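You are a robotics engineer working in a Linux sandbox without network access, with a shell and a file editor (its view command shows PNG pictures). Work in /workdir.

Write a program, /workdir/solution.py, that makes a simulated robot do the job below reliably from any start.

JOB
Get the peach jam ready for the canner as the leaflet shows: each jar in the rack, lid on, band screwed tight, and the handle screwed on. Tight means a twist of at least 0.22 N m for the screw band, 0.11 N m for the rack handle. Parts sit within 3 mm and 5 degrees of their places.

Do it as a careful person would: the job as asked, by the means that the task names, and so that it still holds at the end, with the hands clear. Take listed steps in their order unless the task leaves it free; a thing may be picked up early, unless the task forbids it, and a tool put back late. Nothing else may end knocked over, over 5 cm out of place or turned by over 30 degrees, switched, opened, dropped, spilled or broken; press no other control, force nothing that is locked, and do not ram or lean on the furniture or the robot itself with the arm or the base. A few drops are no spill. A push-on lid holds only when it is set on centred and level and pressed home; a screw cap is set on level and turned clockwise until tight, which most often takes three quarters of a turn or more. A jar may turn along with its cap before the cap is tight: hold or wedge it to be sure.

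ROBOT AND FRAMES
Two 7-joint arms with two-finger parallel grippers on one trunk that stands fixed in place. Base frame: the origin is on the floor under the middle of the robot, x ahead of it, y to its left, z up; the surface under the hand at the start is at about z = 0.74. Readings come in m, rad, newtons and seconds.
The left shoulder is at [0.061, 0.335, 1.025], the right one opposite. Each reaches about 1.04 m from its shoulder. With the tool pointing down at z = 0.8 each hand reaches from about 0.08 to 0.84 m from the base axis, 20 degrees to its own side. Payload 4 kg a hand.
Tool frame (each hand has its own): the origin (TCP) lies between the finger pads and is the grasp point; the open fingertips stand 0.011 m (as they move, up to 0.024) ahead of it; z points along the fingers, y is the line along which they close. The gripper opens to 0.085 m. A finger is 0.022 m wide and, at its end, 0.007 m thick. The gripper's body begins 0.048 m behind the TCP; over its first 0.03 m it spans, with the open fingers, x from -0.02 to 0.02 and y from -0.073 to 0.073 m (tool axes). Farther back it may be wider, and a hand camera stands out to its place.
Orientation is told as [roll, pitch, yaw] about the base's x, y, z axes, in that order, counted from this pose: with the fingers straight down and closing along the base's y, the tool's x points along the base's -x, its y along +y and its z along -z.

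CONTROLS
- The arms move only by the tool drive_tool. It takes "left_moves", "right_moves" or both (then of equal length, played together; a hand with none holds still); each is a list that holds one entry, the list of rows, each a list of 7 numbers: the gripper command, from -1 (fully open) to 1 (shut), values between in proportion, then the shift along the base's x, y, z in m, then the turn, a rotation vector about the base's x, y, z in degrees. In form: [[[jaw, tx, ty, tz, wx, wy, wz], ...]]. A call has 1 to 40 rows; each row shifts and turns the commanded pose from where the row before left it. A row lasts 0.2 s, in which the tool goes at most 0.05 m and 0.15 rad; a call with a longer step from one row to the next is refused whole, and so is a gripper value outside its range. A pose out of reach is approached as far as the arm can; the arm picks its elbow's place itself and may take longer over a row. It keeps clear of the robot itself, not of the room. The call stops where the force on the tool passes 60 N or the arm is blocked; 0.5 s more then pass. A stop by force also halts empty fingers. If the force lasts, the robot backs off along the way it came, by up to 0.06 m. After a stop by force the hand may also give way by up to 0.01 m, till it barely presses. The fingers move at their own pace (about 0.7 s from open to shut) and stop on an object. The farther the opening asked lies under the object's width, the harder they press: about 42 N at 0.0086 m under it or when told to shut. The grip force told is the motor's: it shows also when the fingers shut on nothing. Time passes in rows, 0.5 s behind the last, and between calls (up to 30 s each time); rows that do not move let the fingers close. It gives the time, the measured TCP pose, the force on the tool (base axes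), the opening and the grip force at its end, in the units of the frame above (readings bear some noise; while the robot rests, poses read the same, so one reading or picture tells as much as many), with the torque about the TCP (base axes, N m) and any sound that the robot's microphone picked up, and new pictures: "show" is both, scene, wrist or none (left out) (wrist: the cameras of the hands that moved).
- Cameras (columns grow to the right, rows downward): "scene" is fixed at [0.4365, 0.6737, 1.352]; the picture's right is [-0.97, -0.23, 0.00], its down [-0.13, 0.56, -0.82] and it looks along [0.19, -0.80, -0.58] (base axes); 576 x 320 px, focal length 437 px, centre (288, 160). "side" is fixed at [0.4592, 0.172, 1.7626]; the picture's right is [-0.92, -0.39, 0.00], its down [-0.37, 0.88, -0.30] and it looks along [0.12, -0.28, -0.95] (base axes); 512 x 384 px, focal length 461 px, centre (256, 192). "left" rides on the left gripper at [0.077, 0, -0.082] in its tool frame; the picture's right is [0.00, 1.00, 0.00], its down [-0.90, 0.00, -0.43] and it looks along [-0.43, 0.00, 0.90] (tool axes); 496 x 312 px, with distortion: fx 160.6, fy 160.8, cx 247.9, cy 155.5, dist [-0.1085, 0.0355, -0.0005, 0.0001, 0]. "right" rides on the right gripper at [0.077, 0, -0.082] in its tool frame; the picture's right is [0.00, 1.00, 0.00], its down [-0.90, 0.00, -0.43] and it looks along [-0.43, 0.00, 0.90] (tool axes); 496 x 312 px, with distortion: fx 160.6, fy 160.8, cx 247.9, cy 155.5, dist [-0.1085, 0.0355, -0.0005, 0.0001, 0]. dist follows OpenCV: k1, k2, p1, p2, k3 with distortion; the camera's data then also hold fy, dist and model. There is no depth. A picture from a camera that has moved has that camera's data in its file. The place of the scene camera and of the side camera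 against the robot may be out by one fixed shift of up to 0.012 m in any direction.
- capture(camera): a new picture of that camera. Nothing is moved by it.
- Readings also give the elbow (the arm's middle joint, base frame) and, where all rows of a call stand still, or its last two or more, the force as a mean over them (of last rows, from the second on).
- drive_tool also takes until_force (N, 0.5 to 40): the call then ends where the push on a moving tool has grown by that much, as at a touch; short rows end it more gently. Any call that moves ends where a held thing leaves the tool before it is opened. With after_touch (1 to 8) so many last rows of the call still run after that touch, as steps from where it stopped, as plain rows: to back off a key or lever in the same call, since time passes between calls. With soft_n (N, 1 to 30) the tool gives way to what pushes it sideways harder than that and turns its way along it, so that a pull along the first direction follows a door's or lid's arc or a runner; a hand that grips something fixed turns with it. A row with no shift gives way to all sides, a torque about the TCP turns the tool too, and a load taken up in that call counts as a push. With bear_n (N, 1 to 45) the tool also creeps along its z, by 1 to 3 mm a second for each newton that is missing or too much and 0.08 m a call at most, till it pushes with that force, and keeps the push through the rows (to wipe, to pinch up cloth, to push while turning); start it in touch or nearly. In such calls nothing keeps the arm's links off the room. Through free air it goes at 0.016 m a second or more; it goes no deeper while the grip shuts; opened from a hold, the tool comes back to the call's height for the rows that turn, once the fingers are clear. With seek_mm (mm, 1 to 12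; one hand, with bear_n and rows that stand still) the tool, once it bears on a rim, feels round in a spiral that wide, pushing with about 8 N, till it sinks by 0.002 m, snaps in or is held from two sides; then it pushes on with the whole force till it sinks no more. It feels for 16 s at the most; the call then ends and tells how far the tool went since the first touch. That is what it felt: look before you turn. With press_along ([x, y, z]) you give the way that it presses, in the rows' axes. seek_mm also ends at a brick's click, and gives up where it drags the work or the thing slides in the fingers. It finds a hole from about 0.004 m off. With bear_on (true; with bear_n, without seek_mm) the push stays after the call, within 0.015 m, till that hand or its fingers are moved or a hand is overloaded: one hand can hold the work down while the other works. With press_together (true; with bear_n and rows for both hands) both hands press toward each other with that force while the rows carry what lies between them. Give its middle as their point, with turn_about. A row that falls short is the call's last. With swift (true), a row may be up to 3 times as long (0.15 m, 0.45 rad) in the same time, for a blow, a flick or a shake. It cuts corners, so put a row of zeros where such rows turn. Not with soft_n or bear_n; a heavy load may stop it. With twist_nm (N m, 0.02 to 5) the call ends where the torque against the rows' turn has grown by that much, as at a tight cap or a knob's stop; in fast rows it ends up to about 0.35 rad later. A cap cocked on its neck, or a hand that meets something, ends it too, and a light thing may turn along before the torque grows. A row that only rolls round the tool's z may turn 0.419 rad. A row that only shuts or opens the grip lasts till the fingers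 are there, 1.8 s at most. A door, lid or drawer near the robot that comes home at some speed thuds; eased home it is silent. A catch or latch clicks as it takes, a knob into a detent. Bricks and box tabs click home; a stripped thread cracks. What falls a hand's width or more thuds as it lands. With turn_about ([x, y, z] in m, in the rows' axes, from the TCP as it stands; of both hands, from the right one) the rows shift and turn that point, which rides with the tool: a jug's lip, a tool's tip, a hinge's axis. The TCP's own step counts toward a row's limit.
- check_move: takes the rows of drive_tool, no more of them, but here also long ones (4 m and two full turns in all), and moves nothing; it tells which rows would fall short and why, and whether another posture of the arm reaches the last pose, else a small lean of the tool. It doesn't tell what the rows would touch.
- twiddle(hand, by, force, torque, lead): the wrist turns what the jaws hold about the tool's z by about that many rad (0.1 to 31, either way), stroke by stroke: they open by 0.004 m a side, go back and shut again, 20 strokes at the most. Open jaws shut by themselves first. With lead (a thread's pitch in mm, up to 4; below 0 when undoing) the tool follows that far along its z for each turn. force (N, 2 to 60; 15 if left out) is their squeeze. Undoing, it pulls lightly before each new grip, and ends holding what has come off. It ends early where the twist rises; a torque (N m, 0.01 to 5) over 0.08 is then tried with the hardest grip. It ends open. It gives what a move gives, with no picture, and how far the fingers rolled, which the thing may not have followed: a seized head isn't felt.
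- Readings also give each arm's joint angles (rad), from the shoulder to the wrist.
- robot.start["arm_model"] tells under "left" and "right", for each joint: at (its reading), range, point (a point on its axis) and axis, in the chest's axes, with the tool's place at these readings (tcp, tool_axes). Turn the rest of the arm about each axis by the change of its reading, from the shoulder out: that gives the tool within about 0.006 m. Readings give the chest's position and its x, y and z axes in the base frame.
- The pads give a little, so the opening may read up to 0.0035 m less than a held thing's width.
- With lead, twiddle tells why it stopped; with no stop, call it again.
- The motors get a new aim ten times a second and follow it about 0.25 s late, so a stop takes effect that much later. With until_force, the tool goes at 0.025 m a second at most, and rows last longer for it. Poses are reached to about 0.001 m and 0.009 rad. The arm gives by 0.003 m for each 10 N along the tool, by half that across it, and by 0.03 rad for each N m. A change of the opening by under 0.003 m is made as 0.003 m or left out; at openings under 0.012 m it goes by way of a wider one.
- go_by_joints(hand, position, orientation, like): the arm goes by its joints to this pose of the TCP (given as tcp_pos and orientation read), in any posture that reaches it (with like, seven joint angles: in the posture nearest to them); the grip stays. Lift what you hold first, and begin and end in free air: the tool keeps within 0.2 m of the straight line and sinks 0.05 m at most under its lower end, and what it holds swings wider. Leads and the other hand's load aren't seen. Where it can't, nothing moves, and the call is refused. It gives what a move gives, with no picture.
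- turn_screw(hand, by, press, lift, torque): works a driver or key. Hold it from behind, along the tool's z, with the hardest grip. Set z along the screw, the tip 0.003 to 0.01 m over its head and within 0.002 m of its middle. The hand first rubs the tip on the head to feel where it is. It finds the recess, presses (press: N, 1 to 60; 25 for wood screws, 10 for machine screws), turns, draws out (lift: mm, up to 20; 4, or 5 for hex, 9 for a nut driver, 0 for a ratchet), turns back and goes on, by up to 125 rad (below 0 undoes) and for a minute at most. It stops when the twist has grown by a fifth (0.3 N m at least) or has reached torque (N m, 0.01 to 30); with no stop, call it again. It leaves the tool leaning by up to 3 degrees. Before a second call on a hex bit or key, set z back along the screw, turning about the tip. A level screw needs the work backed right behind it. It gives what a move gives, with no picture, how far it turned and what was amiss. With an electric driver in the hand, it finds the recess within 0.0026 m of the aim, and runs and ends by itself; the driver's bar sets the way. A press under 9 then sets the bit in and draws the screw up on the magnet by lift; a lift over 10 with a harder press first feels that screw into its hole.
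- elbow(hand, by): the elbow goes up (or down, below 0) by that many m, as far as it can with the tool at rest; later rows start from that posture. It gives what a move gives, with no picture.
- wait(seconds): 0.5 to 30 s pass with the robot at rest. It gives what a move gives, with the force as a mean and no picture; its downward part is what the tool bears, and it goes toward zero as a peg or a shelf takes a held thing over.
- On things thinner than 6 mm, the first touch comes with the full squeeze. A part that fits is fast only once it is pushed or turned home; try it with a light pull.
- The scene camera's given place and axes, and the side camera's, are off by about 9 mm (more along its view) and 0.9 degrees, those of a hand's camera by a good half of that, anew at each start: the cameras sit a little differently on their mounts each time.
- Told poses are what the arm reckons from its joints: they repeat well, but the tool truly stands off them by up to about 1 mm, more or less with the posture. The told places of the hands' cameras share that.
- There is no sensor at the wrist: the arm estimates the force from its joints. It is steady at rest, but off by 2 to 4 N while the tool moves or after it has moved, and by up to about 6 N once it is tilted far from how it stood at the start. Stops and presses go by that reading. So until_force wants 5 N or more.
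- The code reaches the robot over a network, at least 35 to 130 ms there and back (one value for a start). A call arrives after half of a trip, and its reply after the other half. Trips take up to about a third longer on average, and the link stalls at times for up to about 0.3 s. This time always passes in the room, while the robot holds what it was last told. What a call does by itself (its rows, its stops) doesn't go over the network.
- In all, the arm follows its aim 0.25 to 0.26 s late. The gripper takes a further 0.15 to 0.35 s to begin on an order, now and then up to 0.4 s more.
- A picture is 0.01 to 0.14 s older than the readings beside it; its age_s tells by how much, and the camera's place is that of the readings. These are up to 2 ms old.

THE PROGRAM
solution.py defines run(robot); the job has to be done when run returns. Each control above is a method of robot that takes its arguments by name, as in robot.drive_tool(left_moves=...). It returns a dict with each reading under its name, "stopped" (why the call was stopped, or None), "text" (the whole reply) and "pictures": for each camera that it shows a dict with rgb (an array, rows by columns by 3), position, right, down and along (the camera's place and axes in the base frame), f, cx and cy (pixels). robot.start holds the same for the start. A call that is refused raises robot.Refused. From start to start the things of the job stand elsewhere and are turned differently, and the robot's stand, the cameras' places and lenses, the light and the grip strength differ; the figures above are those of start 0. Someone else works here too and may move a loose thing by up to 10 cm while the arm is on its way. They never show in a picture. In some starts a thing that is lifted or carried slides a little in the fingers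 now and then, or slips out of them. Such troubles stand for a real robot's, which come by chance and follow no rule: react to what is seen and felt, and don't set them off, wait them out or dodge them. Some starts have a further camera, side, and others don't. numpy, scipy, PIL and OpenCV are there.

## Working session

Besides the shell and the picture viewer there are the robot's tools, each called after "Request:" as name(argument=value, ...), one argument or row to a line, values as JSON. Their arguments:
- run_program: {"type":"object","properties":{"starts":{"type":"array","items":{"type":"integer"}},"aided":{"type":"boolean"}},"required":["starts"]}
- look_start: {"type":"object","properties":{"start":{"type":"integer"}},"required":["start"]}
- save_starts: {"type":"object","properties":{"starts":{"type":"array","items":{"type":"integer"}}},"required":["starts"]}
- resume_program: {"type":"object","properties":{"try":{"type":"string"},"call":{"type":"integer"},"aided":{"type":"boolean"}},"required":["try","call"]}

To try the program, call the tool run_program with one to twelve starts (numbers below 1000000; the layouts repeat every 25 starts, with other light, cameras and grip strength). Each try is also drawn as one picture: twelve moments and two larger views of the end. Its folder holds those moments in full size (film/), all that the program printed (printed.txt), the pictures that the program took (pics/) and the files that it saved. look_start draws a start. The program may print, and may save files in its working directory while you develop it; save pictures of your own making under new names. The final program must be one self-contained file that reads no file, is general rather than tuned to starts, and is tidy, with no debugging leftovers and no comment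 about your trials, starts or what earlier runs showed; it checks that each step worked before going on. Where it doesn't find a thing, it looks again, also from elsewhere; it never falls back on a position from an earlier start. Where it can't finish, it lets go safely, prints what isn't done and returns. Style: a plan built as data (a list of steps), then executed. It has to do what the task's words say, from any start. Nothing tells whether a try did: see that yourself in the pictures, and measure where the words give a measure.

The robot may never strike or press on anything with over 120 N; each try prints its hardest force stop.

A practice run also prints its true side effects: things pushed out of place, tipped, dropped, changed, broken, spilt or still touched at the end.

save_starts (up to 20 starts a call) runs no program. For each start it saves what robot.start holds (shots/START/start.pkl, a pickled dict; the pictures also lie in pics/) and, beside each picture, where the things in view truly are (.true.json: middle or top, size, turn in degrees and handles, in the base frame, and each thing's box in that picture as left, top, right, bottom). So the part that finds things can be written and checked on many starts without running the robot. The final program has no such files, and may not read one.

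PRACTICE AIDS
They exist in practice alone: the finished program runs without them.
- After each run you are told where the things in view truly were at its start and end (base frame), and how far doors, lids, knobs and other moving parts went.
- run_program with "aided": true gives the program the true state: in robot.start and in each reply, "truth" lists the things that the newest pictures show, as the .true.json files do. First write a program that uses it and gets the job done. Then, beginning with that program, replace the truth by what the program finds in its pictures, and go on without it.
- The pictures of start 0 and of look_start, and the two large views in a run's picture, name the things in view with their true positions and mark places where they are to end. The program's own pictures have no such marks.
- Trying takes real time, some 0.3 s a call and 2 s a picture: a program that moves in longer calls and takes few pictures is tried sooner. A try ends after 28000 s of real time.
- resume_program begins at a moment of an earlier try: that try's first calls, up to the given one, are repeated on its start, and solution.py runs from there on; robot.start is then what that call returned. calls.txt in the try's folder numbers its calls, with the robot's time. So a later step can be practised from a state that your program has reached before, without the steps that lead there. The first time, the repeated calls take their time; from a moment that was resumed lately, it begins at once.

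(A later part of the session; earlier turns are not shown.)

```bash
cd /workdir && cat build.sh && wc -l src/* dev/*.py && cat src/10_geometry.py src/15_things.py
```

```text
#!/bin/bash
cd /workdir
case $1 in
 truth) cat src/10_geometry.py src/15_things.py src/20_arm.py dev/truthsight.py src/40_bench.py src/50_steps.py src/60_run.py dev/devtools.py dev/devhooks.py > solution.py;;
 dev) cat src/[1-6]*.py dev/devtools.py dev/devhooks.py > solution.py;;
 final) cat src/[1-6]*.py > solution.py;;
esac
python3 -c "import runpy;runpy.run_path('/workdir/solution.py')"; rm -f out.txt
   245 src/10_geometry.py
   210 src/15_things.py
   154 src/20_arm.py
   280 src/30_camera.py
   278 src/32_parts.py
    97 src/40_bench.py
   322 src/50_steps.py
    16 src/60_run.py
    10 dev/a1.py
    40 dev/a2.py
    43 dev/a3.py
    44 dev/a3b.py
    16 dev/a4.py
     6 dev/a5.py
    26 dev/a6.py
    83 dev/base.py
    36 dev/collect.py
    29 dev/data.py
    40 dev/devhooks.py
    22 dev/devtools.py
    34 dev/e1.py
    23 dev/e2.py
    43 dev/e3.py
    23 dev/e4.py
    15 dev/e5.py
    37 dev/e6.py
    28 dev/e7.py
    17 dev/e8.py
    18 dev/e9.py
    35 dev/g1.py
    31 dev/h1.py
    12 dev/h2.py
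    13 dev/h3.py
    12 dev/h4.py
    13 dev/lay.py
    20 dev/lib.py
     6 dev/t0.py
    13 dev/t1.py
    34 dev/t10.py
    14 dev/t2.py
    15 dev/t3.py
    22 dev/t4.py
    25 dev/t5.py
    10 dev/t6.py
    36 dev/t7.py
    19 dev/t8.py
     8 dev/t9.py
     8 dev/tr.py
    51 dev/truthsight.py
    47 dev/vis.py
  2679 total
"""Get four jars of jam ready for the canner: jars into the rack, lids on, bands tight, handle on.

Lengths are in metres and angles in degrees, in the robot's base frame.
"""
from dataclasses import dataclass, field
from functools import lru_cache
from itertools import product

import cv2
import numpy as np
from scipy.optimize import least_squares, minimize
from scipy.spatial.transform import Rotation

UP = np.array([0.0, 0.0, 1.0])


class Trouble(Exception):
    """A step did not work out as it should."""


# ---------------------------------------------------------------------------
# Geometry
# ---------------------------------------------------------------------------

def unit(vector):
    return vector / np.linalg.norm(vector, axis=-1, keepdims=True)


def heading(angle):
    """The level unit vector that points at this angle from the base's x."""
    return np.array([np.cos(np.radians(angle)), np.sin(np.radians(angle)), 0.0])


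def bearing(vector):
    return float(np.degrees(np.arctan2(vector[1], vector[0])))


def wrapped(angle, period=360.0):
    return (angle + period / 2) % period - period / 2


def apart(a, b):
    """The distance of two points as seen from above."""
    return float(np.hypot(a[0] - b[0], a[1] - b[1]))


def at_height(point, z):
    return np.array([point[0], point[1], z])


def angle_between(a, b):
    return float(np.degrees(np.arccos(np.clip(unit(a) @ unit(b), -1.0, 1.0))))


def across(axis):
    """Two unit vectors square to the axis and to each other."""
    first = unit(np.cross(axis, np.eye(3)[np.argmin(np.abs(axis))]))
    return first, np.cross(axis, first)


def spokes(axis, count):
    """Unit vectors spread evenly round the axis."""
    first, second = across(axis)
    angles = np.arange(count)[:, None] * 2.0 * np.pi / count
    return np.cos(angles) * first + np.sin(angles) * second


def spin(angle):
    """The turn about the vertical, as a matrix."""
    return Rotation.from_euler("z", angle, degrees=True).as_matrix()


FINGERS_DOWN = np.diag([-1.0, 1.0, -1.0])


@lru_cache(maxsize=20000)
def tool_axes(yaw, tilt=0.0, roll=0.0):
    """The tool's axes: leaning toward its camera by tilt, sideways by roll, then turned by yaw."""
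    return Rotation.from_euler("ZXY", [yaw, roll, -tilt], degrees=True).as_matrix() @ FINGERS_DOWN


@dataclass
class Pose:
    """A pose of the tool. The yaw is not wrapped, so it also tells how far the wrist is wound."""
    point: np.ndarray
    yaw: float
    tilt: float = 0.0
    roll: float = 0.0

    @classmethod
    def putting(cls, local, place, yaw, tilt=0.0, roll=0.0):
        """The pose that brings a point, given in the tool's frame, to a place."""
        return cls(place - tool_axes(yaw, tilt, roll) @ np.asarray(local), yaw, tilt, roll)

    @classmethod
    def from_axes(cls, point, axes, near_yaw):
        """The pose with these axes whose yaw lies nearest to near_yaw."""
        yaw, roll, pitch = Rotation.from_matrix(axes @ FINGERS_DOWN).as_euler("ZXY", degrees=True).tolist()
        return cls(point, float(near_yaw + wrapped(yaw - near_yaw)), -pitch, roll)

    @property
    def angles(self):
        return np.array([self.yaw, self.tilt, self.roll])

    @property
    def axes(self):
        return tool_axes(self.yaw, self.tilt, self.roll)

    def to_base(self, local):
        return self.point + np.asarray(local) @ self.axes.T

    def shifted(self, shift):
        return Pose(self.point + shift, self.yaw, self.tilt, self.roll)

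    def raised(self, height):
        return self.shifted(UP * height)

    def raised_to(self, z):
        return self.raised(max(z - self.point[2], 0.0))

    def backed(self, distance):
        return self.shifted(-distance * self.axes[:, 2])

    def turned(self, angle, centre):
        """This pose after a turn about the vertical through centre."""
        return Pose(centre + spin(angle) @ (self.point - centre), self.yaw + angle, self.tilt, self.roll)


@dataclass
class Box:
    centre: np.ndarray
    half: np.ndarray
    axes: np.ndarray

    @property
    def extent(self):
        return float(np.linalg.norm(self.half))

    def gap(self, points):
        """The signed distance of the nearest of the points."""
        over = np.abs((points - self.centre) @ self.axes) - self.half
        return float((np.linalg.norm(np.maximum(over, 0.0), axis=1) + np.minimum(over.max(axis=1), 0.0)).min())


@dataclass
class Cylinder:
    centre: np.ndarray
    radius: float
    half: float
    axis: np.ndarray

    @classmethod
    def standing(cls, place, radius, foot, top):
        return cls(at_height(place, (foot + top) / 2), radius, (top - foot) / 2, UP)

    @property
    def extent(self):
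        return float(np.hypot(self.radius, self.half))

    def gap(self, points):
        """The signed distance of the nearest of the points."""
        offset = points - self.centre
        along = offset @ self.axis
        out = np.sqrt(np.maximum((offset ** 2).sum(axis=1) - along ** 2, 0.0)) - self.radius
        up = np.abs(along) - self.half
        return float((np.hypot(np.maximum(out, 0.0), np.maximum(up, 0.0))
                      + np.minimum(np.maximum(out, up), 0.0)).min())


# ---------------------------------------------------------------------------
# The hand's shape
# ---------------------------------------------------------------------------

MAX_OPENING = 0.085
FINGER_HALF_WIDTH = 0.011
WRIST_BEHIND = 0.31
CAMERA_PLACE = np.array([0.077, 0.0, -0.0815])
CAMERA_AXES = np.array([[0.0, 1.0, 0.0], [-0.9027, 0.0, -0.4303], [-0.4303, 0.0, 0.9027]]).T


def tips_ahead(opening):
    """How far the fingertips stand ahead of the TCP at this opening."""
    return float(np.interp(opening, [0.006, 0.03, 0.05, 0.06, 0.072, 0.085],
                           [0.0241, 0.0234, 0.0209, 0.0188, 0.0155, 0.0106]))


def gripper_spans(opening):
    """The fingers and the palm as boxes in the tool's frame, each as its (x, y, z) ranges."""
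    h, tip = opening / 2, tips_ahead(opening)
    finger = [((-0.011, 0.011), (h, h + 0.008), (tip - 0.038, tip)),
              ((-0.014, 0.014), (h, h + 0.018), (tip - 0.052, tip - 0.034)),
              ((-0.014, 0.014), (h + 0.012, h + 0.032), (tip - 0.068, tip - 0.043)),
              ((-0.014, 0.014), (0.03, max(h + 0.032, 0.068)), (-0.09, tip - 0.068))]
    mirrored = [(x, (-y[1], -y[0]), z) for x, y, z in finger]
    return np.array(finger + mirrored + [((-0.02, 0.02), (-0.04, 0.04), (-0.09, -0.046))])


def hand_spans(opening):
    """The gripper's boxes, and those of its knuckles, its plug and the camera."""
    h, tip = opening / 2, tips_ahead(opening)
    return np.vstack([gripper_spans(opening),
                      [((-0.0195, 0.0195), (h * 0.6, h + 0.014), (tip - 0.06, tip - 0.039)),
                       ((-0.0195, 0.0195), (-h - 0.014, -h * 0.6), (tip - 0.06, tip - 0.039)),
                       ((-0.058, -0.03), (-0.02, 0.02), (-0.112, -0.072)),
                       ((0.03, 0.08), (-0.008, 0.008), (-0.125, -0.09)),
                       ((0.068, 0.1), (-0.014, 0.014), (-0.112, -0.072)),
                       ((0.03, 0.08), (-0.046, 0.046), (-0.165, -0.122))]])


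WRIST = Cylinder(np.array([0.0, 0.0, -0.22]), 0.042, 0.135, UP)


@lru_cache(maxsize=64)
def hand_points(opening):
    """Points on the hand's surface, in the tool's frame."""
    clouds = []
    for span in hand_spans(opening):
        pitch = 0.006 if span[2, 1] > 0 else 0.012
        ticks = [np.linspace(lo, hi, int(np.ceil((hi - lo) / pitch)) + 1) for lo, hi in span]
        grid = np.stack(np.meshgrid(*ticks), axis=-1).reshape(-1, 3)
        clouds.append(grid[((grid == span[:, 0]) | (grid == span[:, 1])).any(axis=1)])
    clouds.append([WRIST.centre + WRIST.radius * heading(a) + UP * z
                   for a in range(0, 360, 30) for z in np.linspace(-WRIST.half, WRIST.half, 12)])
    return np.vstack(clouds)


def hand_solids(pose, opening):
    boxes = [Box(pose.to_base(span.mean(axis=1)), np.ptp(span, axis=1) / 2, pose.axes)
             for span in hand_spans(opening)]
    return boxes + [Cylinder(pose.to_base(WRIST.centre), WRIST.radius, WRIST.half, pose.axes[:, 2])]


def room_around(points, solids, enough):
    """The room between the points and the solids, counted up to enough."""
    room = enough
    for solid in solids:
        near = points[((points - solid.centre) ** 2).sum(axis=1) < (solid.extent + max(room, 0.0)) ** 2]
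        if len(near):
            room = min(room, solid.gap(near))
    return room


def clearance(pose, opening, solids, enough=0.01):
    """The room between the hand at this pose and the solids."""
    return room_around(pose.to_base(hand_points(round(opening, 3))), solids, enough)


# ---------------------------------------------------------------------------
# The things on the table
# ---------------------------------------------------------------------------

TABLE = 0.74
TRAY_FLOOR = TABLE + 0.004
BOARD_FLOOR = TABLE + 0.008
BOARD_RIM = TABLE + 0.013
PEG_TOP = TABLE + 0.021
RACK_FLOOR = TABLE + 0.009
RING_TOP = TABLE + 0.033
BOSS_TOP = TABLE + 0.021
STUD_TOP = TABLE + 0.033
JAR_TOP = RACK_FLOOR + 0.062


@dataclass(frozen=True)
class Kind:
    """A kind of part: a stack of cylinders, each as (radius, from, to) along the axis from its foot."""
    name: str
    profile: tuple
    width: float          # where the fingers take it
    grip_height: float    # of the fingertips over its foot
    squeeze: float        # how far under its width the jaws are sent
    seat: float           # the height of its foot when it has been set in its place

    @property
    def height(self):
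        return self.profile[-1][2]

    @property
    def opening(self):
        return self.width + 0.014


JAR = Kind("jar", ((0.028, 0.0, 0.062),), 0.056, 0.03, 0.02, RACK_FLOOR)
LID = Kind("lid", ((0.0255, 0.0, 0.004),), 0.051, -0.002, 0.004, JAR_TOP - 0.002)
BAND = Kind("band", ((0.0285, 0.0, 0.014),), 0.057, 0.002, 0.006, JAR_TOP - 0.004)
STUD = Kind("stud", ((0.003, 0.0, STUD_TOP - BOSS_TOP),), 0.006, 0.0025, 0.006, BOSS_TOP)
HANDLE = Kind("handle", ((0.01, 0.0, 0.003), (0.0065, 0.003, 0.017), (0.003, 0.017, 0.096), (0.016, 0.096, 0.114)),
              0.006, 0.075, 0.006, BOSS_TOP + 0.003)


@dataclass(eq=False)
class Part:
    kind: Kind
    foot: np.ndarray
    axis: np.ndarray = field(default_factory=UP.copy)

    def along(self, height):
        return self.foot + self.axis * height

    @property
    def top(self):
        return self.along(self.kind.height)

    @property
    def lean(self):
        return angle_between(self.axis, UP)

    def solids(self):
        return [Cylinder(self.along((low + high) / 2), radius, (high - low) / 2, self.axis)
                for radius, low, high in self.kind.profile]

    def points(self):
        """Points on the part's surface."""
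        return np.vstack([self.along(height) + radius * spokes(self.axis, 16)
                          for radius, low, high in self.kind.profile
                          for height in np.linspace(low, high, 2 + int((high - low) / 0.012))])

    def in_tool(self, pose):
        return Part(self.kind, (self.foot - pose.point) @ pose.axes, self.axis @ pose.axes)

    def in_base(self, pose):
        return Part(self.kind, pose.to_base(self.foot), pose.axes @ self.axis)

    def upright_at(self, place, yaw):
        """For a part given in the tool's frame: the tool's pose that stands it on a place."""
        tilt = np.degrees(np.arctan2(-self.axis[0], -self.axis[2]))
        return Pose.putting(self.foot, place, yaw, float(tilt), float(np.degrees(np.arcsin(self.axis[1]))))


@dataclass
class Rack:
    centre: np.ndarray
    yaw: float

    RADIUS = 0.096
    HOLE_RADIUS = 0.0036
    HOLE_CIRCLES = ((0.024, 8), (0.044, 12), (0.064, 20), (0.083, 24))

    def ring(self, slot):
        return self.centre + 0.0594 * heading(self.yaw + 45.0 + 90.0 * slot)

    def holes(self):
        return np.array([self.centre + radius * heading(self.yaw + 360.0 * k / count)
                         for radius, count in self.HOLE_CIRCLES for k in range(count)])

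    def rings(self):
        return [Cylinder.standing(self.ring(slot), 0.0325, TABLE, RING_TOP) for slot in range(4)]

    def disc(self):
        return Cylinder.standing(self.centre, self.RADIUS, TABLE, RACK_FLOOR)


@dataclass
class Board:
    centre: np.ndarray
    yaw: float

    HALF = 0.125
    PITCH = 0.078

    def cell(self, ahead, left):
        return self.centre + spin(self.yaw) @ [ahead * self.PITCH, left * self.PITCH, 0.0]

    def pegs(self):
        """Where the lids rest."""
        return [self.cell(ahead, left) for ahead, left in product((-1, 0), (0, 1))]

    def covers(self, point):
        return bool(np.abs((point - self.centre) @ spin(self.yaw))[:2].max() < self.HALF)

    def floor(self):
        return Box(at_height(self.centre, TABLE), np.array([self.HALF, self.HALF, BOARD_FLOOR - TABLE]), spin(self.yaw))

    def solids(self):
        """The rim, the corner posts, the lids' pegs and the handle's pin."""
        sides = [self.yaw + 90.0 * k for k in range(4)]
        rim = [Box(at_height(self.centre + 0.1225 * heading(side), TABLE),
                   np.array([0.0025, self.HALF, BOARD_RIM - TABLE]), spin(side)) for side in sides]
        posts = [Cylinder.standing(self.centre + 0.1715 * heading(side + 45.0), 0.0045, TABLE, TABLE + 0.026)
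                 for side in sides]
        pegs = [Cylinder.standing(peg, 0.013, TABLE, PEG_TOP) for peg in self.pegs()]
        return rim + posts + pegs + [Cylinder.standing(self.cell(1, -1), 0.002, TABLE, PEG_TOP)]


LEAFLET_HALF = 0.21


def leaflet_solid(middle, facing):
    """The leaflet, leaning back from the middle of its lower edge."""
    axes = spin(facing) @ Rotation.from_euler("y", 32.0, degrees=True).as_matrix()
    half = np.array([0.03, LEAFLET_HALF + 0.005, 0.165])
    return Box(middle + axes @ (half * [1.0, 0.0, 1.0]), half, axes)


class Scene:
    """What is known of the table."""

    def __init__(self):
        self.rack = None
        self.board = None
        self.leaflet = None
        self.loose = []
        self.stacks = [[] for _ in range(4)]
        self.mounted = []

    def parts(self, kind):
        return [part for part in self.loose if part.kind is kind]

    def placed(self):
        return [part for stack in self.stacks for part in stack] + self.mounted

    def missing(self, kind):
        """How many parts of this kind are neither in their places nor known to lie about."""
        return (1 if kind is HANDLE else 4) - sum(part.kind is kind for part in self.loose + self.placed())

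    def loose_near(self, part):
        """The loose parts that take up some of the same room as this one."""
        return [other for other in self.loose if room_around(part.points(), other.solids(), 0.0) < -0.003
                or apart(part.foot, other.foot) < 0.02]

    def is_open_table(self, point, margin=0.015):
        """Whether a loose thing may lie at this point: on the table, and neither in the rack nor on the leaflet."""
        if self.leaflet:
            ahead, aside, _ = (at_height(point, TABLE) - self.leaflet.centre) @ self.leaflet.axes
            if ahead > -self.leaflet.half[0] and abs(aside) < self.leaflet.half[1] + 0.05:
                return False
        return 0.3 < point[0] < 1.0 and abs(point[1]) < 0.65 and apart(point, self.rack.centre) > Rack.RADIUS + margin

    def floor_at(self, point):
        if self.rack and apart(point, self.rack.centre) < Rack.RADIUS:
            return RACK_FLOOR
        return BOARD_FLOOR if self.board and self.board.covers(point) else TABLE

    def rest_for(self, kind, point):
        """The height at which a loose part is likely to stand at this point."""
        if kind is LID and self.board and any(apart(point, peg) < 0.016 for peg in self.board.pegs()):
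            return PEG_TOP
        return max(self.floor_at(point), TRAY_FLOOR if kind is JAR else TABLE)

    def floors(self):
        table = Box(np.array([0.7, 0.0, TABLE - 0.1]), np.array([0.5, 1.0, 0.1]), np.eye(3))
        return [table] + ([self.rack.disc()] if self.rack else []) + ([self.board.floor()] if self.board else [])

    def solids(self, but=()):
        solids = [solid for part in self.loose + self.placed() if part not in but for solid in part.solids()]
        solids += self.rack.rings() if self.rack else []
        solids += self.board.solids() if self.board else []
        return solids + ([self.leaflet] if self.leaflet else [])

    def move_rack(self, rack):
        """Take note of where the rack is now; what stands in it goes along."""
        for part in self.placed():
            offset = spin(rack.yaw - self.rack.yaw) @ (part.foot - self.rack.centre)
            part.foot = at_height(rack.centre + offset, part.foot[2])
        self.rack = rack
```

```bash
cd /workdir && cat src/20_arm.py src/40_bench.py
```

```text
# ---------------------------------------------------------------------------
# The arms
# ---------------------------------------------------------------------------

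ROWS_PER_CALL = 40
ROW_SHIFT = 0.04
ROW_TURN = 7.5
MIDDLE_YAW = 160.0
UPPER_ARM = 0.42
ARM_LENGTH = 0.722


def between(start, goal, shift=ROW_SHIFT, turn=ROW_TURN):
    """Evenly spaced poses that lead from start to goal."""
    way, swing = goal.point - start.point, goal.angles - start.angles
    count = int(np.ceil(max(np.linalg.norm(way) / shift, np.linalg.norm(swing) / turn, 1.0)))
    return [Pose(start.point + way * k / count, *(start.angles + swing * k / count).tolist())
            for k in range(1, count + 1)]


def path_through(corners):
    return [pose for start, goal in zip(corners, corners[1:]) for pose in between(start, goal)]


class Link:
    """The robot's controls, with the newest of each reading."""

    def __init__(self, robot):
        self.robot = robot
        self.readings = dict(robot.start)

    def call(self, control, **arguments):
        try:
            reply = getattr(self.robot, control)(**arguments)
        except self.robot.Refused as refusal:
            raise Trouble(f"{control} was refused: {refusal}") from refusal
        self.readings.update(reply)
        return reply


class Arm:
    def __init__(self, link, side):
        self.link, self.side = link, side
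        self.sign = 1.0 if side == "left" else -1.0
        self.shoulder = np.array([0.061, 0.335 * self.sign, 1.025])
        self.home = Pose(np.array([0.47, 0.48 * self.sign, 0.96]), 170.0 * self.sign)
        self.yaws = [self.sign * yaw for yaw in range(-20, 331, 10)]
        self.opening = MAX_OPENING
        self.load = None
        self.mount = None

    def read(self, name):
        return np.array(self.link.readings[f"{self.side}_{name}"], dtype=float)

    @property
    def pose(self):
        axes = Rotation.from_euler("xyz", self.read("orientation")).as_matrix() @ FINGERS_DOWN
        winding = self.sign * (MIDDLE_YAW - np.degrees(self.read("joint angles")[6]))
        return Pose.from_axes(self.read("tcp_pos"), axes, winding)

    @property
    def width(self):
        return float(self.read("width"))

    def holds(self, width):
        return abs(self.width - width) < 0.0035 and float(self.read("finger_force")) > 5.0

    def points(self):
        """Points on the hand and on what it holds, in the tool's frame."""
        if self.load:
            return np.vstack([hand_points(self.load.kind.width), self.load.points()])
        return hand_points(round(self.opening, 3))

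    def twist_about(self, centre):
        """The torque on the tool about the vertical through centre."""
        return float(self.read("torque")[2] + np.cross(self.pose.point - centre, self.read("wrist_force"))[2])

    def winding_for(self, yaw):
        """The same yaw, wound so that it lies in the middle of the wrist's range."""
        return self.sign * MIDDLE_YAW + wrapped(yaw - self.sign * MIDDLE_YAW)

    def overreach(self, pose):
        """How far the pose must be drawn level toward the shoulder (below 0: pushed away) to suit the arm."""
        wrist = pose.backed(WRIST_BEHIND).point - self.shoulder
        farthest = np.sqrt(max(ARM_LENGTH ** 2 - wrist[2] ** 2, 0.0))
        nearest = np.sqrt(max(UPPER_ARM ** 2 - (UPPER_ARM - wrist[2]) ** 2, 0.28 ** 2))
        out = np.hypot(wrist[0], wrist[1])
        return float(out - np.clip(out, nearest, farthest))

    def wrist_angle(self, pose):
        """About where the last joint stands at this pose, with the elbow up."""
        return 180.0 - self.sign * (pose.yaw - bearing(pose.backed(WRIST_BEHIND).point - self.shoulder))

    def reaches(self, *poses):
        return all(self.overreach(pose) == 0.0 and abs(self.wrist_angle(pose)) < 160.0 for pose in poses)

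    def within_reach(self, pose):
        return pose.shifted(-self.overreach(pose) * heading(bearing(pose.backed(WRIST_BEHIND).point - self.shoulder)))

    def rows(self, poses):
        """The rows of drive_tool that lead from each of the poses to the next."""
        jaw = float(np.clip(1.0 - 2.0 * self.opening / MAX_OPENING, -1.0, 1.0))
        return [[jaw, *(b.point - a.point).tolist(),
                 *Rotation.from_matrix(b.axes @ a.axes.T).as_rotvec(degrees=True).tolist()]
                for a, b in zip(poses, poses[1:])]

    def drive(self, rows, **options):
        """Play the rows. Tells why they were stopped, if they were."""
        return self.link.call("drive_tool", **{f"{self.side}_moves": [rows]}, **options)["stopped"]

    def follow(self, poses, **options):
        """Lead the tool through the poses. Tells why it was stopped, if it was."""
        for first in range(0, len(poses), ROWS_PER_CALL):
            stopped = self.drive(self.rows([self.pose, *poses[first:first + ROWS_PER_CALL]]), **options)
            if stopped:
                return stopped
        return None

    def go(self, *goals):
        """Move through free air, by way of the goals."""
        stopped = self.follow(path_through([self.pose, *goals]))
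        if self.load and not self.holds(self.load.kind.width):
            raise Trouble(f"the {self.load.kind.name} has slipped from the {self.side} hand")
        if stopped:
            raise Trouble(f"the {self.side} hand was stopped: {stopped}")

    def is_at(self, goal, shift, turn):
        pose = self.pose
        return np.linalg.norm(pose.point - goal.point) < shift and np.abs(pose.angles - goal.angles).max() < turn

    def go_exactly(self, goal):
        """Move through free air, and correct what is left between the tool and the goal."""
        for _ in range(3):
            if self.is_at(goal, 0.0005, 0.4):
                return
            self.go(goal)
        if not self.is_at(goal, 0.002, 1.5):
            raise Trouble(f"the {self.side} hand does not get to its pose")

    def grip(self, opening):
        self.opening = opening
        self.drive(self.rows([self.pose] * 2))

    def feel(self, goal, beyond=0.0, force=6.0, pace=0.003):
        """Move slowly to the goal, or on beyond it, up to a touch. Tells how far short of it the tool ends."""
        way = unit(goal.point - self.pose.point)
        for _ in range(2):
            touched = self.follow(between(self.pose, goal.shifted(way * beyond), shift=pace), until_force=force)
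            short = float((goal.point - self.pose.point) @ way)
            if not touched or short < 0.002:
                break
        return short


# ---------------------------------------------------------------------------
# Moving about and looking
# ---------------------------------------------------------------------------

TRAVEL_ROOM = 0.012
LOOK_HEIGHT = 0.065
STRAIGHT_DOWN = -25.5
HOME_JOINTS = [-0.35, 0.4, 0.0, 1.65, 0.0, 1.1, 0.5]
SURVEY_SPOTS = ((0.52, 0.28), (0.72, 0.24), (0.62, 0.42), (0.48, 0.1), (0.8, 0.36))
CALIBRATION_VIEWS = ((180.0, -25.0, 0.17, 0.0), (125.0, -12.0, 0.2, 0.06), (150.0, -42.0, 0.16, -0.07),
                     (235.0, -15.0, 0.15, -0.05), (200.0, -35.0, 0.24, 0.1))


def looking_at(target, yaw, tilt, distance, aside=0.0):
    """The pose from which the hand's camera sees a target, so far to the right of its picture's middle."""
    return Pose.putting(CAMERA_PLACE + CAMERA_AXES @ [aside, -0.02, distance], target, yaw, tilt)


class Bench:
    """The two arms at the table, and what they know of it."""

    def __init__(self, robot):
        self.link = Link(robot)
        self.left, self.right = Arm(self.link, "left"), Arm(self.link, "right")
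        self.scene = Scene()

    def other(self, arm):
        return self.right if arm is self.left else self.left

    def arms_for(self, place):
        """Both arms, the nearer one first."""
        return sorted((self.left, self.right), key=lambda arm: apart(arm.shoulder, place))

    def route(self, arm, goal):
        """The corners of a way to the goal: up, across and down, as low as the things allow."""
        other = self.other(arm)
        solids = self.scene.solids() + self.scene.floors() + hand_solids(other.pose, other.width)
        start, points = arm.pose, arm.points()
        for height in np.arange(max(start.point[2], goal.point[2]), 1.2, 0.015):
            level = [start.raised_to(height), *between(start.raised_to(height), goal.raised_to(height))]
            level = [arm.within_reach(pose) for pose in level]
            if all(room_around(pose.to_base(points), solids, TRAVEL_ROOM) >= TRAVEL_ROOM for pose in level):
                return [*level, goal]
        raise Trouble(f"the {arm.side} hand has no free way")

    def travel(self, arm, goal):
        arm.go(*self.route(arm, goal))
        if not arm.is_at(goal, 0.004, 2.5):
            arm.go_exactly(goal)

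    def rest(self, arm):
        """Take the hand off to its own side."""
        if np.linalg.norm(arm.pose.point - arm.home.point) > 0.02:
            self.travel(arm, arm.home)

    def unfold(self, arm):
        """Take the hand off to its own side, with the elbow up and the wrist unwound."""
        arm.go(arm.within_reach(arm.pose.raised_to(arm.home.point[2])))
        self.link.call("go_by_joints", hand=arm.side, position=arm.home.point.tolist(),
                       orientation=[0.0, 0.0, float(np.radians(arm.home.yaw))], like=HOME_JOINTS)

    def use(self, arm):
        self.rest(self.other(arm))
        return arm

    def look(self, arm):
        picture = self.link.call("capture", camera=arm.side)["pictures"][arm.side]
        return View(picture, arm.pose, arm.width, arm.mount, arm.load)

    def look_from(self, arm, pose):
        """A picture from this pose, or from the nearest one over it that is free and in reach."""
        solids = self.scene.solids() + self.scene.floors()
        pose = arm.within_reach(pose)
        while room_around(pose.to_base(arm.points()), solids, TRAVEL_ROOM) < TRAVEL_ROOM:
            pose = arm.within_reach(pose.raised(0.01))
        self.travel(arm, pose)
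        return self.look(arm)

    def overview(self, arm, spot):
        """A picture from high over a spot on the arm's own side."""
        arm.opening = MAX_OPENING
        place = np.array([spot[0], spot[1] * arm.sign, TABLE])
        tilt = float(np.interp(spot[0], [0.5, 0.72], [-8.0, STRAIGHT_DOWN]))
        return self.look_from(self.use(arm), looking_at(place, 180.0 * arm.sign, tilt, 0.32))

    def best_pose(self, arm, poses, opening, solids, near_yaw, least=0.003):
        """Of the poses that the arm reaches, the one with most room and least turning; or None."""
        best, best_score = None, -np.inf
        for pose in poses:
            if arm.reaches(pose, pose.raised(LOOK_HEIGHT)) and clearance(pose, opening, self.scene.floors()) > 0.0005:
                room = min(clearance(pose.raised(up), opening, solids, 0.008) for up in (0.0, 0.02, 0.045))
                score = room * 1000.0 - abs(pose.yaw - near_yaw) / 50.0
                if room >= least and score > best_score:
                    best, best_score = pose, score
        return best
```

```bash
cd /workdir && cat src/30_camera.py
```

```text
# ---------------------------------------------------------------------------
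# Pictures of the hands' cameras
# ---------------------------------------------------------------------------

FAINT = 0.06


def contrast(change, colour):
    """A change of colour as a share of the brightness, with mere shading counted less than a change of hue."""
    hue = unit(colour + 1.0)
    shading = hue * (change * hue).sum(axis=-1, keepdims=True)
    return (change - 0.7 * shading) / (colour.mean(axis=-1, keepdims=True) + 30.0)


def warmth(colour):
    """About 0.1 for metal and paper, 0.4 for wood and over 1 for jam."""
    return np.log((colour[..., 0] + 8.0) / (colour[..., 2] + 8.0))


@lru_cache(maxsize=4)
def pixel_rays(lens, rows, columns):
    """The ray of each pixel, in the camera's frame."""
    fx, fy, cx, cy, *distortion = lens
    pixels = np.stack(np.meshgrid(np.arange(columns), np.arange(rows)), axis=-1).reshape(-1, 1, 2).astype(float)
    matrix = np.array([[fx, 0.0, cx], [0.0, fy, cy], [0.0, 0.0, 1.0]])
    flat = cv2.undistortPointsIter(pixels, matrix, np.array(distortion), None, None, (cv2.TERM_CRITERIA_COUNT, 20, 0.0))
    return np.dstack([flat.reshape(rows, columns, 2), np.ones((rows, columns))]).astype(np.float32)


def camera_in_tool(mount):
    """The camera's place and axes in the tool's frame; mount is its shift and turn from where it should be."""
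    return CAMERA_PLACE + CAMERA_AXES @ mount[:3], CAMERA_AXES @ Rotation.from_rotvec(mount[3:]).as_matrix()


@lru_cache(maxsize=32)
def hand_outline(lens, rows, columns, mount, opening):
    """The pixels that show the hand itself."""
    place, axes = camera_in_tool(np.array(mount))
    inverse = 1.0 / (pixel_rays(lens, rows, columns) @ axes.T.astype(np.float32) + 1e-9)
    covered = np.zeros((rows, columns), bool)
    for span in gripper_spans(opening):
        low, high = [(span[:, end] - place).astype(np.float32) * inverse for end in (0, 1)]
        covered |= np.maximum(np.minimum(low, high).max(axis=2), 0.0) < np.maximum(low, high).min(axis=2)
    return covered


class View:
    """A picture, and the place from which it was taken."""

    def __init__(self, picture, pose, opening, mount):
        self.lens = (picture["f"], picture["fy"], picture["cx"] - 0.5, picture["cy"] - 0.5, *picture["dist"])
        self.rgb = picture["rgb"].astype(np.float32)
        self.pose = pose
        self.remount(mount)
        self.hand = hand_outline(self.lens, *self.rgb.shape[:2], tuple(mount), round(opening, 3))
        self.hide([])

    def remount(self, mount):
        place, axes = camera_in_tool(mount)
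        self.place, self.axes = self.pose.to_base(place), self.pose.axes @ axes

    def hide(self, parts):
        """Leave out the pixels that show the hand or these parts."""
        covered = self.hand.astype(np.uint8)
        for part in parts:
            cv2.fillConvexPoly(covered, cv2.convexHull(self.project(part.points()).round().astype(np.int32)), 1)
        self.clear = 1.0 - cv2.dilate(covered, np.ones((5, 5), np.uint8)).astype(np.float32)

    def project(self, points):
        fx, fy, cx, cy, k1, k2, p1, p2, k3 = self.lens
        local = (points - self.place) @ self.axes
        x, y = [np.clip(local[..., k] / np.maximum(local[..., 2], 1e-4), -4.0, 4.0) for k in (0, 1)]
        square = x * x + y * y
        gain = 1.0 + square * (k1 + square * (k2 + square * k3))
        return np.stack([cx + fx * (x * gain + 2.0 * p1 * x * y + p2 * (square + 2.0 * x * x)),
                         cy + fy * (y * gain + p1 * (square + 2.0 * y * y) + 2.0 * p2 * x * y)], axis=-1)

    def onto(self, point, z):
        """Where the ray through a point meets this height."""
        return self.place + (point - self.place) * (z - self.place[2]) / (point[2] - self.place[2])

    def middle(self, z):
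        """The point at this height that shows in the middle of the picture."""
        return self.onto(self.place + self.axes[:, 2], z)

    def at_pixels(self, pixels):
        """The colours at a table of pixels, and which of them are in clear view."""
        pixels = pixels.astype(np.float32)
        colours = cv2.remap(self.rgb, pixels, None, cv2.INTER_CUBIC, borderMode=cv2.BORDER_REPLICATE)
        return np.maximum(colours, 0.0), cv2.remap(self.clear, pixels, None, cv2.INTER_LINEAR) > 0.99

    def sample(self, points):
        return self.at_pixels(self.project(points))

    def edges_near(self, points, tangents, span):
        """For each point of a curve: the edge within span pixels of it, its normal, and how plain it is."""
        pixels = self.project(points)
        normals = unit(self.project(points + 1e-4 * tangents) - pixels) @ [[0.0, 1.0], [-1.0, 0.0]]
        offsets = np.arange(-span - 1.0, span + 1.05, 0.1)
        colours, clear = self.at_pixels(pixels[:, None] + normals[:, None] * offsets[:, None])
        colours = cv2.GaussianBlur(colours, (0, 0), sigmaX=2.0, sigmaY=0.6)
        slope = np.linalg.norm(contrast(colours[:, 15:] - colours[:, :-15], colours.mean(axis=1, keepdims=True)), axis=2)
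        offsets = offsets[:-15] + 0.75
        crests = np.zeros_like(slope)
        crests[:, 1:-1] = slope[:, 1:-1] * (slope[:, 1:-1] >= np.maximum(slope[:, :-2], slope[:, 2:]))
        best = (np.sqrt(crests) * np.exp(-0.5 * (offsets / span) ** 2)).argmax(axis=1)
        strength = crests[np.arange(len(best)), best] ** 2
        plain = np.where(clear.all(axis=1), strength / (strength + FAINT ** 2), np.nan)
        return pixels + normals * offsets[best, None], normals, plain


def snap(views, outline, leeway, spans):
    """Fit a curve to the edges in some pictures, looking for them within ever smaller spans of pixels.

    outline(view, x) gives the curve's points and tangents; leeway tells how far from zero each x is
    expected. Tells the best x, and the share of the curve in view that then lies on an edge.
    """
    def misses(x):
        pixels = np.vstack([view.project(outline(view, x)[0]) for view in views])
        return ((pixels - edges) * normals).sum(axis=1)

    def costs(x):
        miss = misses(x)
        return np.concatenate([np.sqrt(weights * np.log1p((miss / 0.5) ** 2)) * np.sign(miss), x / leeway])

    x = np.zeros(len(leeway))
    for span in spans:
        edges, normals, plain = map(np.concatenate, zip(*[view.edges_near(*outline(view, x), span) for view in views]))
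        weights = np.nan_to_num(plain)
        x = least_squares(costs, x, x_scale=leeway, ftol=1e-4).x
    in_view = max(np.isfinite(plain).sum(), 0.4 * len(plain))
    return x, float((weights * (np.abs(misses(x)) < 0.6)).sum() / in_view)


class Plan:
    """A picture redrawn as a map of a level square; rows run along x and columns along y."""

    def __init__(self, view, centre, half, step):
        ticks = np.arange(-round(half / step), round(half / step) + 1) * step
        self.corner, self.step = centre - [ticks[-1], ticks[-1], 0.0], step
        self.points = centre + np.dstack([*np.meshgrid(ticks, ticks, indexing="ij"), np.zeros((len(ticks),) * 2)])
        self.rgb, self.clear = view.sample(self.points)

    def at(self, row, column):
        return self.corner + np.array([row, column, 0.0]) * self.step

    def disc(self, radius):
        size = 2 * round(radius / self.step) + 1
        return cv2.getStructuringElement(cv2.MORPH_ELLIPSE, (size, size))

    def blurred(self, image, sigma):
        return cv2.GaussianBlur(image.astype(np.float32), (0, 0), sigma / self.step)

    def stencil(self, offsets, weights=1.0):
        """A kernel that takes the weighted mean over these offsets."""
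        cells = np.round(offsets[:, :2] / self.step).astype(int)
        reach = np.abs(cells).max()
        kernel = np.zeros((2 * reach + 1,) * 2, np.float32)
        np.add.at(kernel, tuple((cells + reach).T), weights / np.float32(len(cells)))
        return kernel

    def grain(self, sigma):
        """The direction of the edge at each spot, as a complex number of twice its angle, near 1 for a plain edge."""
        colour = self.blurred(self.rgb, sigma)
        slopes = [contrast(2.5 * sigma * slope, colour) for slope in np.gradient(colour, self.step, axis=(0, 1))]
        doubled = (slopes[0] + 1j * slopes[1]) ** 2
        return doubled.sum(axis=2) / (np.abs(doubled).sum(axis=2) + FAINT ** 2) * self.clear

    def support(self, grain, offsets, normals):
        """For a curve shifted to each spot: the share of it that lies on edges of the right direction."""
        doubled = (normals[:, 0] + 1j * normals[:, 1]) ** 2
        agreement = sum(correlate(part(grain), self.stencil(offsets, part(doubled))) for part in (np.real, np.imag))
        return agreement / np.maximum(correlate(self.clear, self.stencil(offsets)), 0.6)

    def peaks(self, score, least, spacing):
        """The places and heights of the score's peaks, the highest first."""
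        rows, columns = np.nonzero((score >= cv2.dilate(score, self.disc(spacing))) & (score > least))
        return sorted(((self.at(*cell), float(score[cell])) for cell in zip(rows, columns)), key=lambda peak: -peak[1])

    def best(self, scores):
        """For pairs of a label and a map of scores: each top score, its place and its label; the highest first."""
        tops = [(float(score.max()), self.at(*np.unravel_index(score.argmax(), score.shape)), label)
                for label, score in scores]
        return sorted(tops, key=lambda top: -top[0])


def correlate(image, kernel):
    return cv2.filter2D(image.astype(np.float32), -1, kernel, borderType=cv2.BORDER_CONSTANT)


# ---------------------------------------------------------------------------
# Seeing the rack
# ---------------------------------------------------------------------------

def darkness(plan):
    """How much darker each spot is than what lies round it, for spots the size of the rack's holes."""
    grey = plan.rgb.mean(axis=2)
    around = cv2.morphologyEx(grey, cv2.MORPH_CLOSE, plan.disc(0.007))
    return (around - grey) / (around + 5.0) * plan.clear


def see_holes(view, centre):
    """The middles of the round, dark spots that may be holes of a rack at this place."""
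    plan = Plan(view, centre, Rack.RADIUS + 0.012, 0.0005)
    dark = darkness(plan)
    spots = (dark > np.maximum(0.5 * cv2.dilate(dark, plan.disc(0.003)), 0.2)).astype(np.uint8)
    count, labels, stats, middles = cv2.connectedComponentsWithStats(spots)
    clear = cv2.erode(plan.clear.astype(np.uint8), plan.disc(0.001))
    holes = []
    for label in range(1, count):
        if 0.6 < stats[label, cv2.CC_STAT_AREA] * plan.step ** 2 / (np.pi * Rack.HOLE_RADIUS ** 2) < 1.6:
            cells = np.nonzero(labels == label)
            narrow, wide = np.linalg.eigvalsh(np.cov(cells))
            if wide < 1.5 * narrow and clear[cells].all():
                holes.append(plan.at(*middles[label][::-1]))
    return np.array(holes).reshape(-1, 3)


def fit_rack(view, rack):
    """The rack's exact place from a rough one, with the holes that agree on it and their numbers."""
    holes = see_holes(view, rack.centre) @ [1.0, 1j, 0.0]
    pattern = Rack(np.zeros(3), 0.0).holes() @ [1.0, 1j, 0.0]
    centre, turn = complex(*rack.centre[:2]), np.exp(1j * np.radians(rack.yaw))
    for within in (0.006, 0.004, 0.0025, 0.002):
        gaps = np.abs(holes[:, None] - (centre + turn * pattern))
        near = gaps.min(axis=1) < within
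        if near.sum() < 5:
            return rack, [], []
        seen, numbers = holes[near], gaps.argmin(axis=1)[near]
        turn, centre = np.linalg.lstsq(np.vander(pattern[numbers], 2), seen, rcond=None)[0]
    turn /= abs(turn)
    centre = (seen - turn * pattern[numbers]).mean()
    rack = Rack(np.array([centre.real, centre.imag, RACK_FLOOR]), rack.yaw + wrapped(np.angle(turn, deg=True) - rack.yaw))
    return rack, np.array([[hole.real, hole.imag, RACK_FLOOR] for hole in seen]), numbers


def find_rack(view, around, reach, near_yaw=0.0):
    """The rack, by the pattern of its holes, within reach of a place; or None."""
    plan = Plan(view, at_height(around, RACK_FLOOR), reach + Rack.RADIUS, 0.0015)
    dark = darkness(plan)
    spots = np.minimum(plan.blurred(dark, 0.0025) - plan.blurred(dark, 0.005), 0.15)
    guesses = plan.best((yaw, correlate(spots, plan.stencil(Rack(np.zeros(3), yaw).holes())))
                        for yaw in near_yaw + np.arange(-45.0, 45.0, 2.5))
    fits = [fit_rack(view, Rack(centre, yaw)) for _, centre, yaw in guesses[:3]]
    rack, holes, _ = max(fits, key=lambda fit: len(fit[1]))
    return rack if len(holes) >= 12 else None


def track_rack(view, rack):
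    """The rack, looked for first where it was; or None."""
    near, holes, _ = fit_rack(view, rack)
    if len(holes) >= 8 and apart(near.centre, rack.centre) < 0.004 and abs(near.yaw - rack.yaw) < 3.0:
        return near
    return find_rack(view, rack.centre, 0.11, rack.yaw)


def fit_mount(views, rack):
    """How the camera sits on the hand, and where the rack is, so that all views agree on the holes."""
    def placed(x):
        return Rack(rack.centre + [x[6], x[7], 0.0], rack.yaw + np.degrees(x[8]))

    def misses(x):
        for view in views:
            view.remount(x[:6])
        holes = placed(x).holes()
        return np.concatenate([view.project(holes[numbers]) - pixels for view, pixels, numbers in sightings]).ravel()

    x = np.zeros(9)
    for needed in (2, len(views) - 1):
        racks = [(view, find_rack(view, placed(x).centre, 0.03, rack.yaw)) for view in views]
        fits = [(view, *fit_rack(view, seen)[1:]) for view, seen in racks if seen]
        sightings = [(view, view.project(holes), numbers) for view, holes, numbers in fits if len(holes)]
        if len(sightings) < needed:
            raise Trouble("the rack's holes are not to be seen")
        x = least_squares(misses, x, loss="soft_l1", f_scale=0.3, x_scale=0.001).x
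    if max(np.median(np.abs(miss)) for miss in np.array_split(misses(x), 2 * len(sightings))) > 1.0:
        raise Trouble("the views of the rack do not agree")
    return x[:6], placed(x)
```

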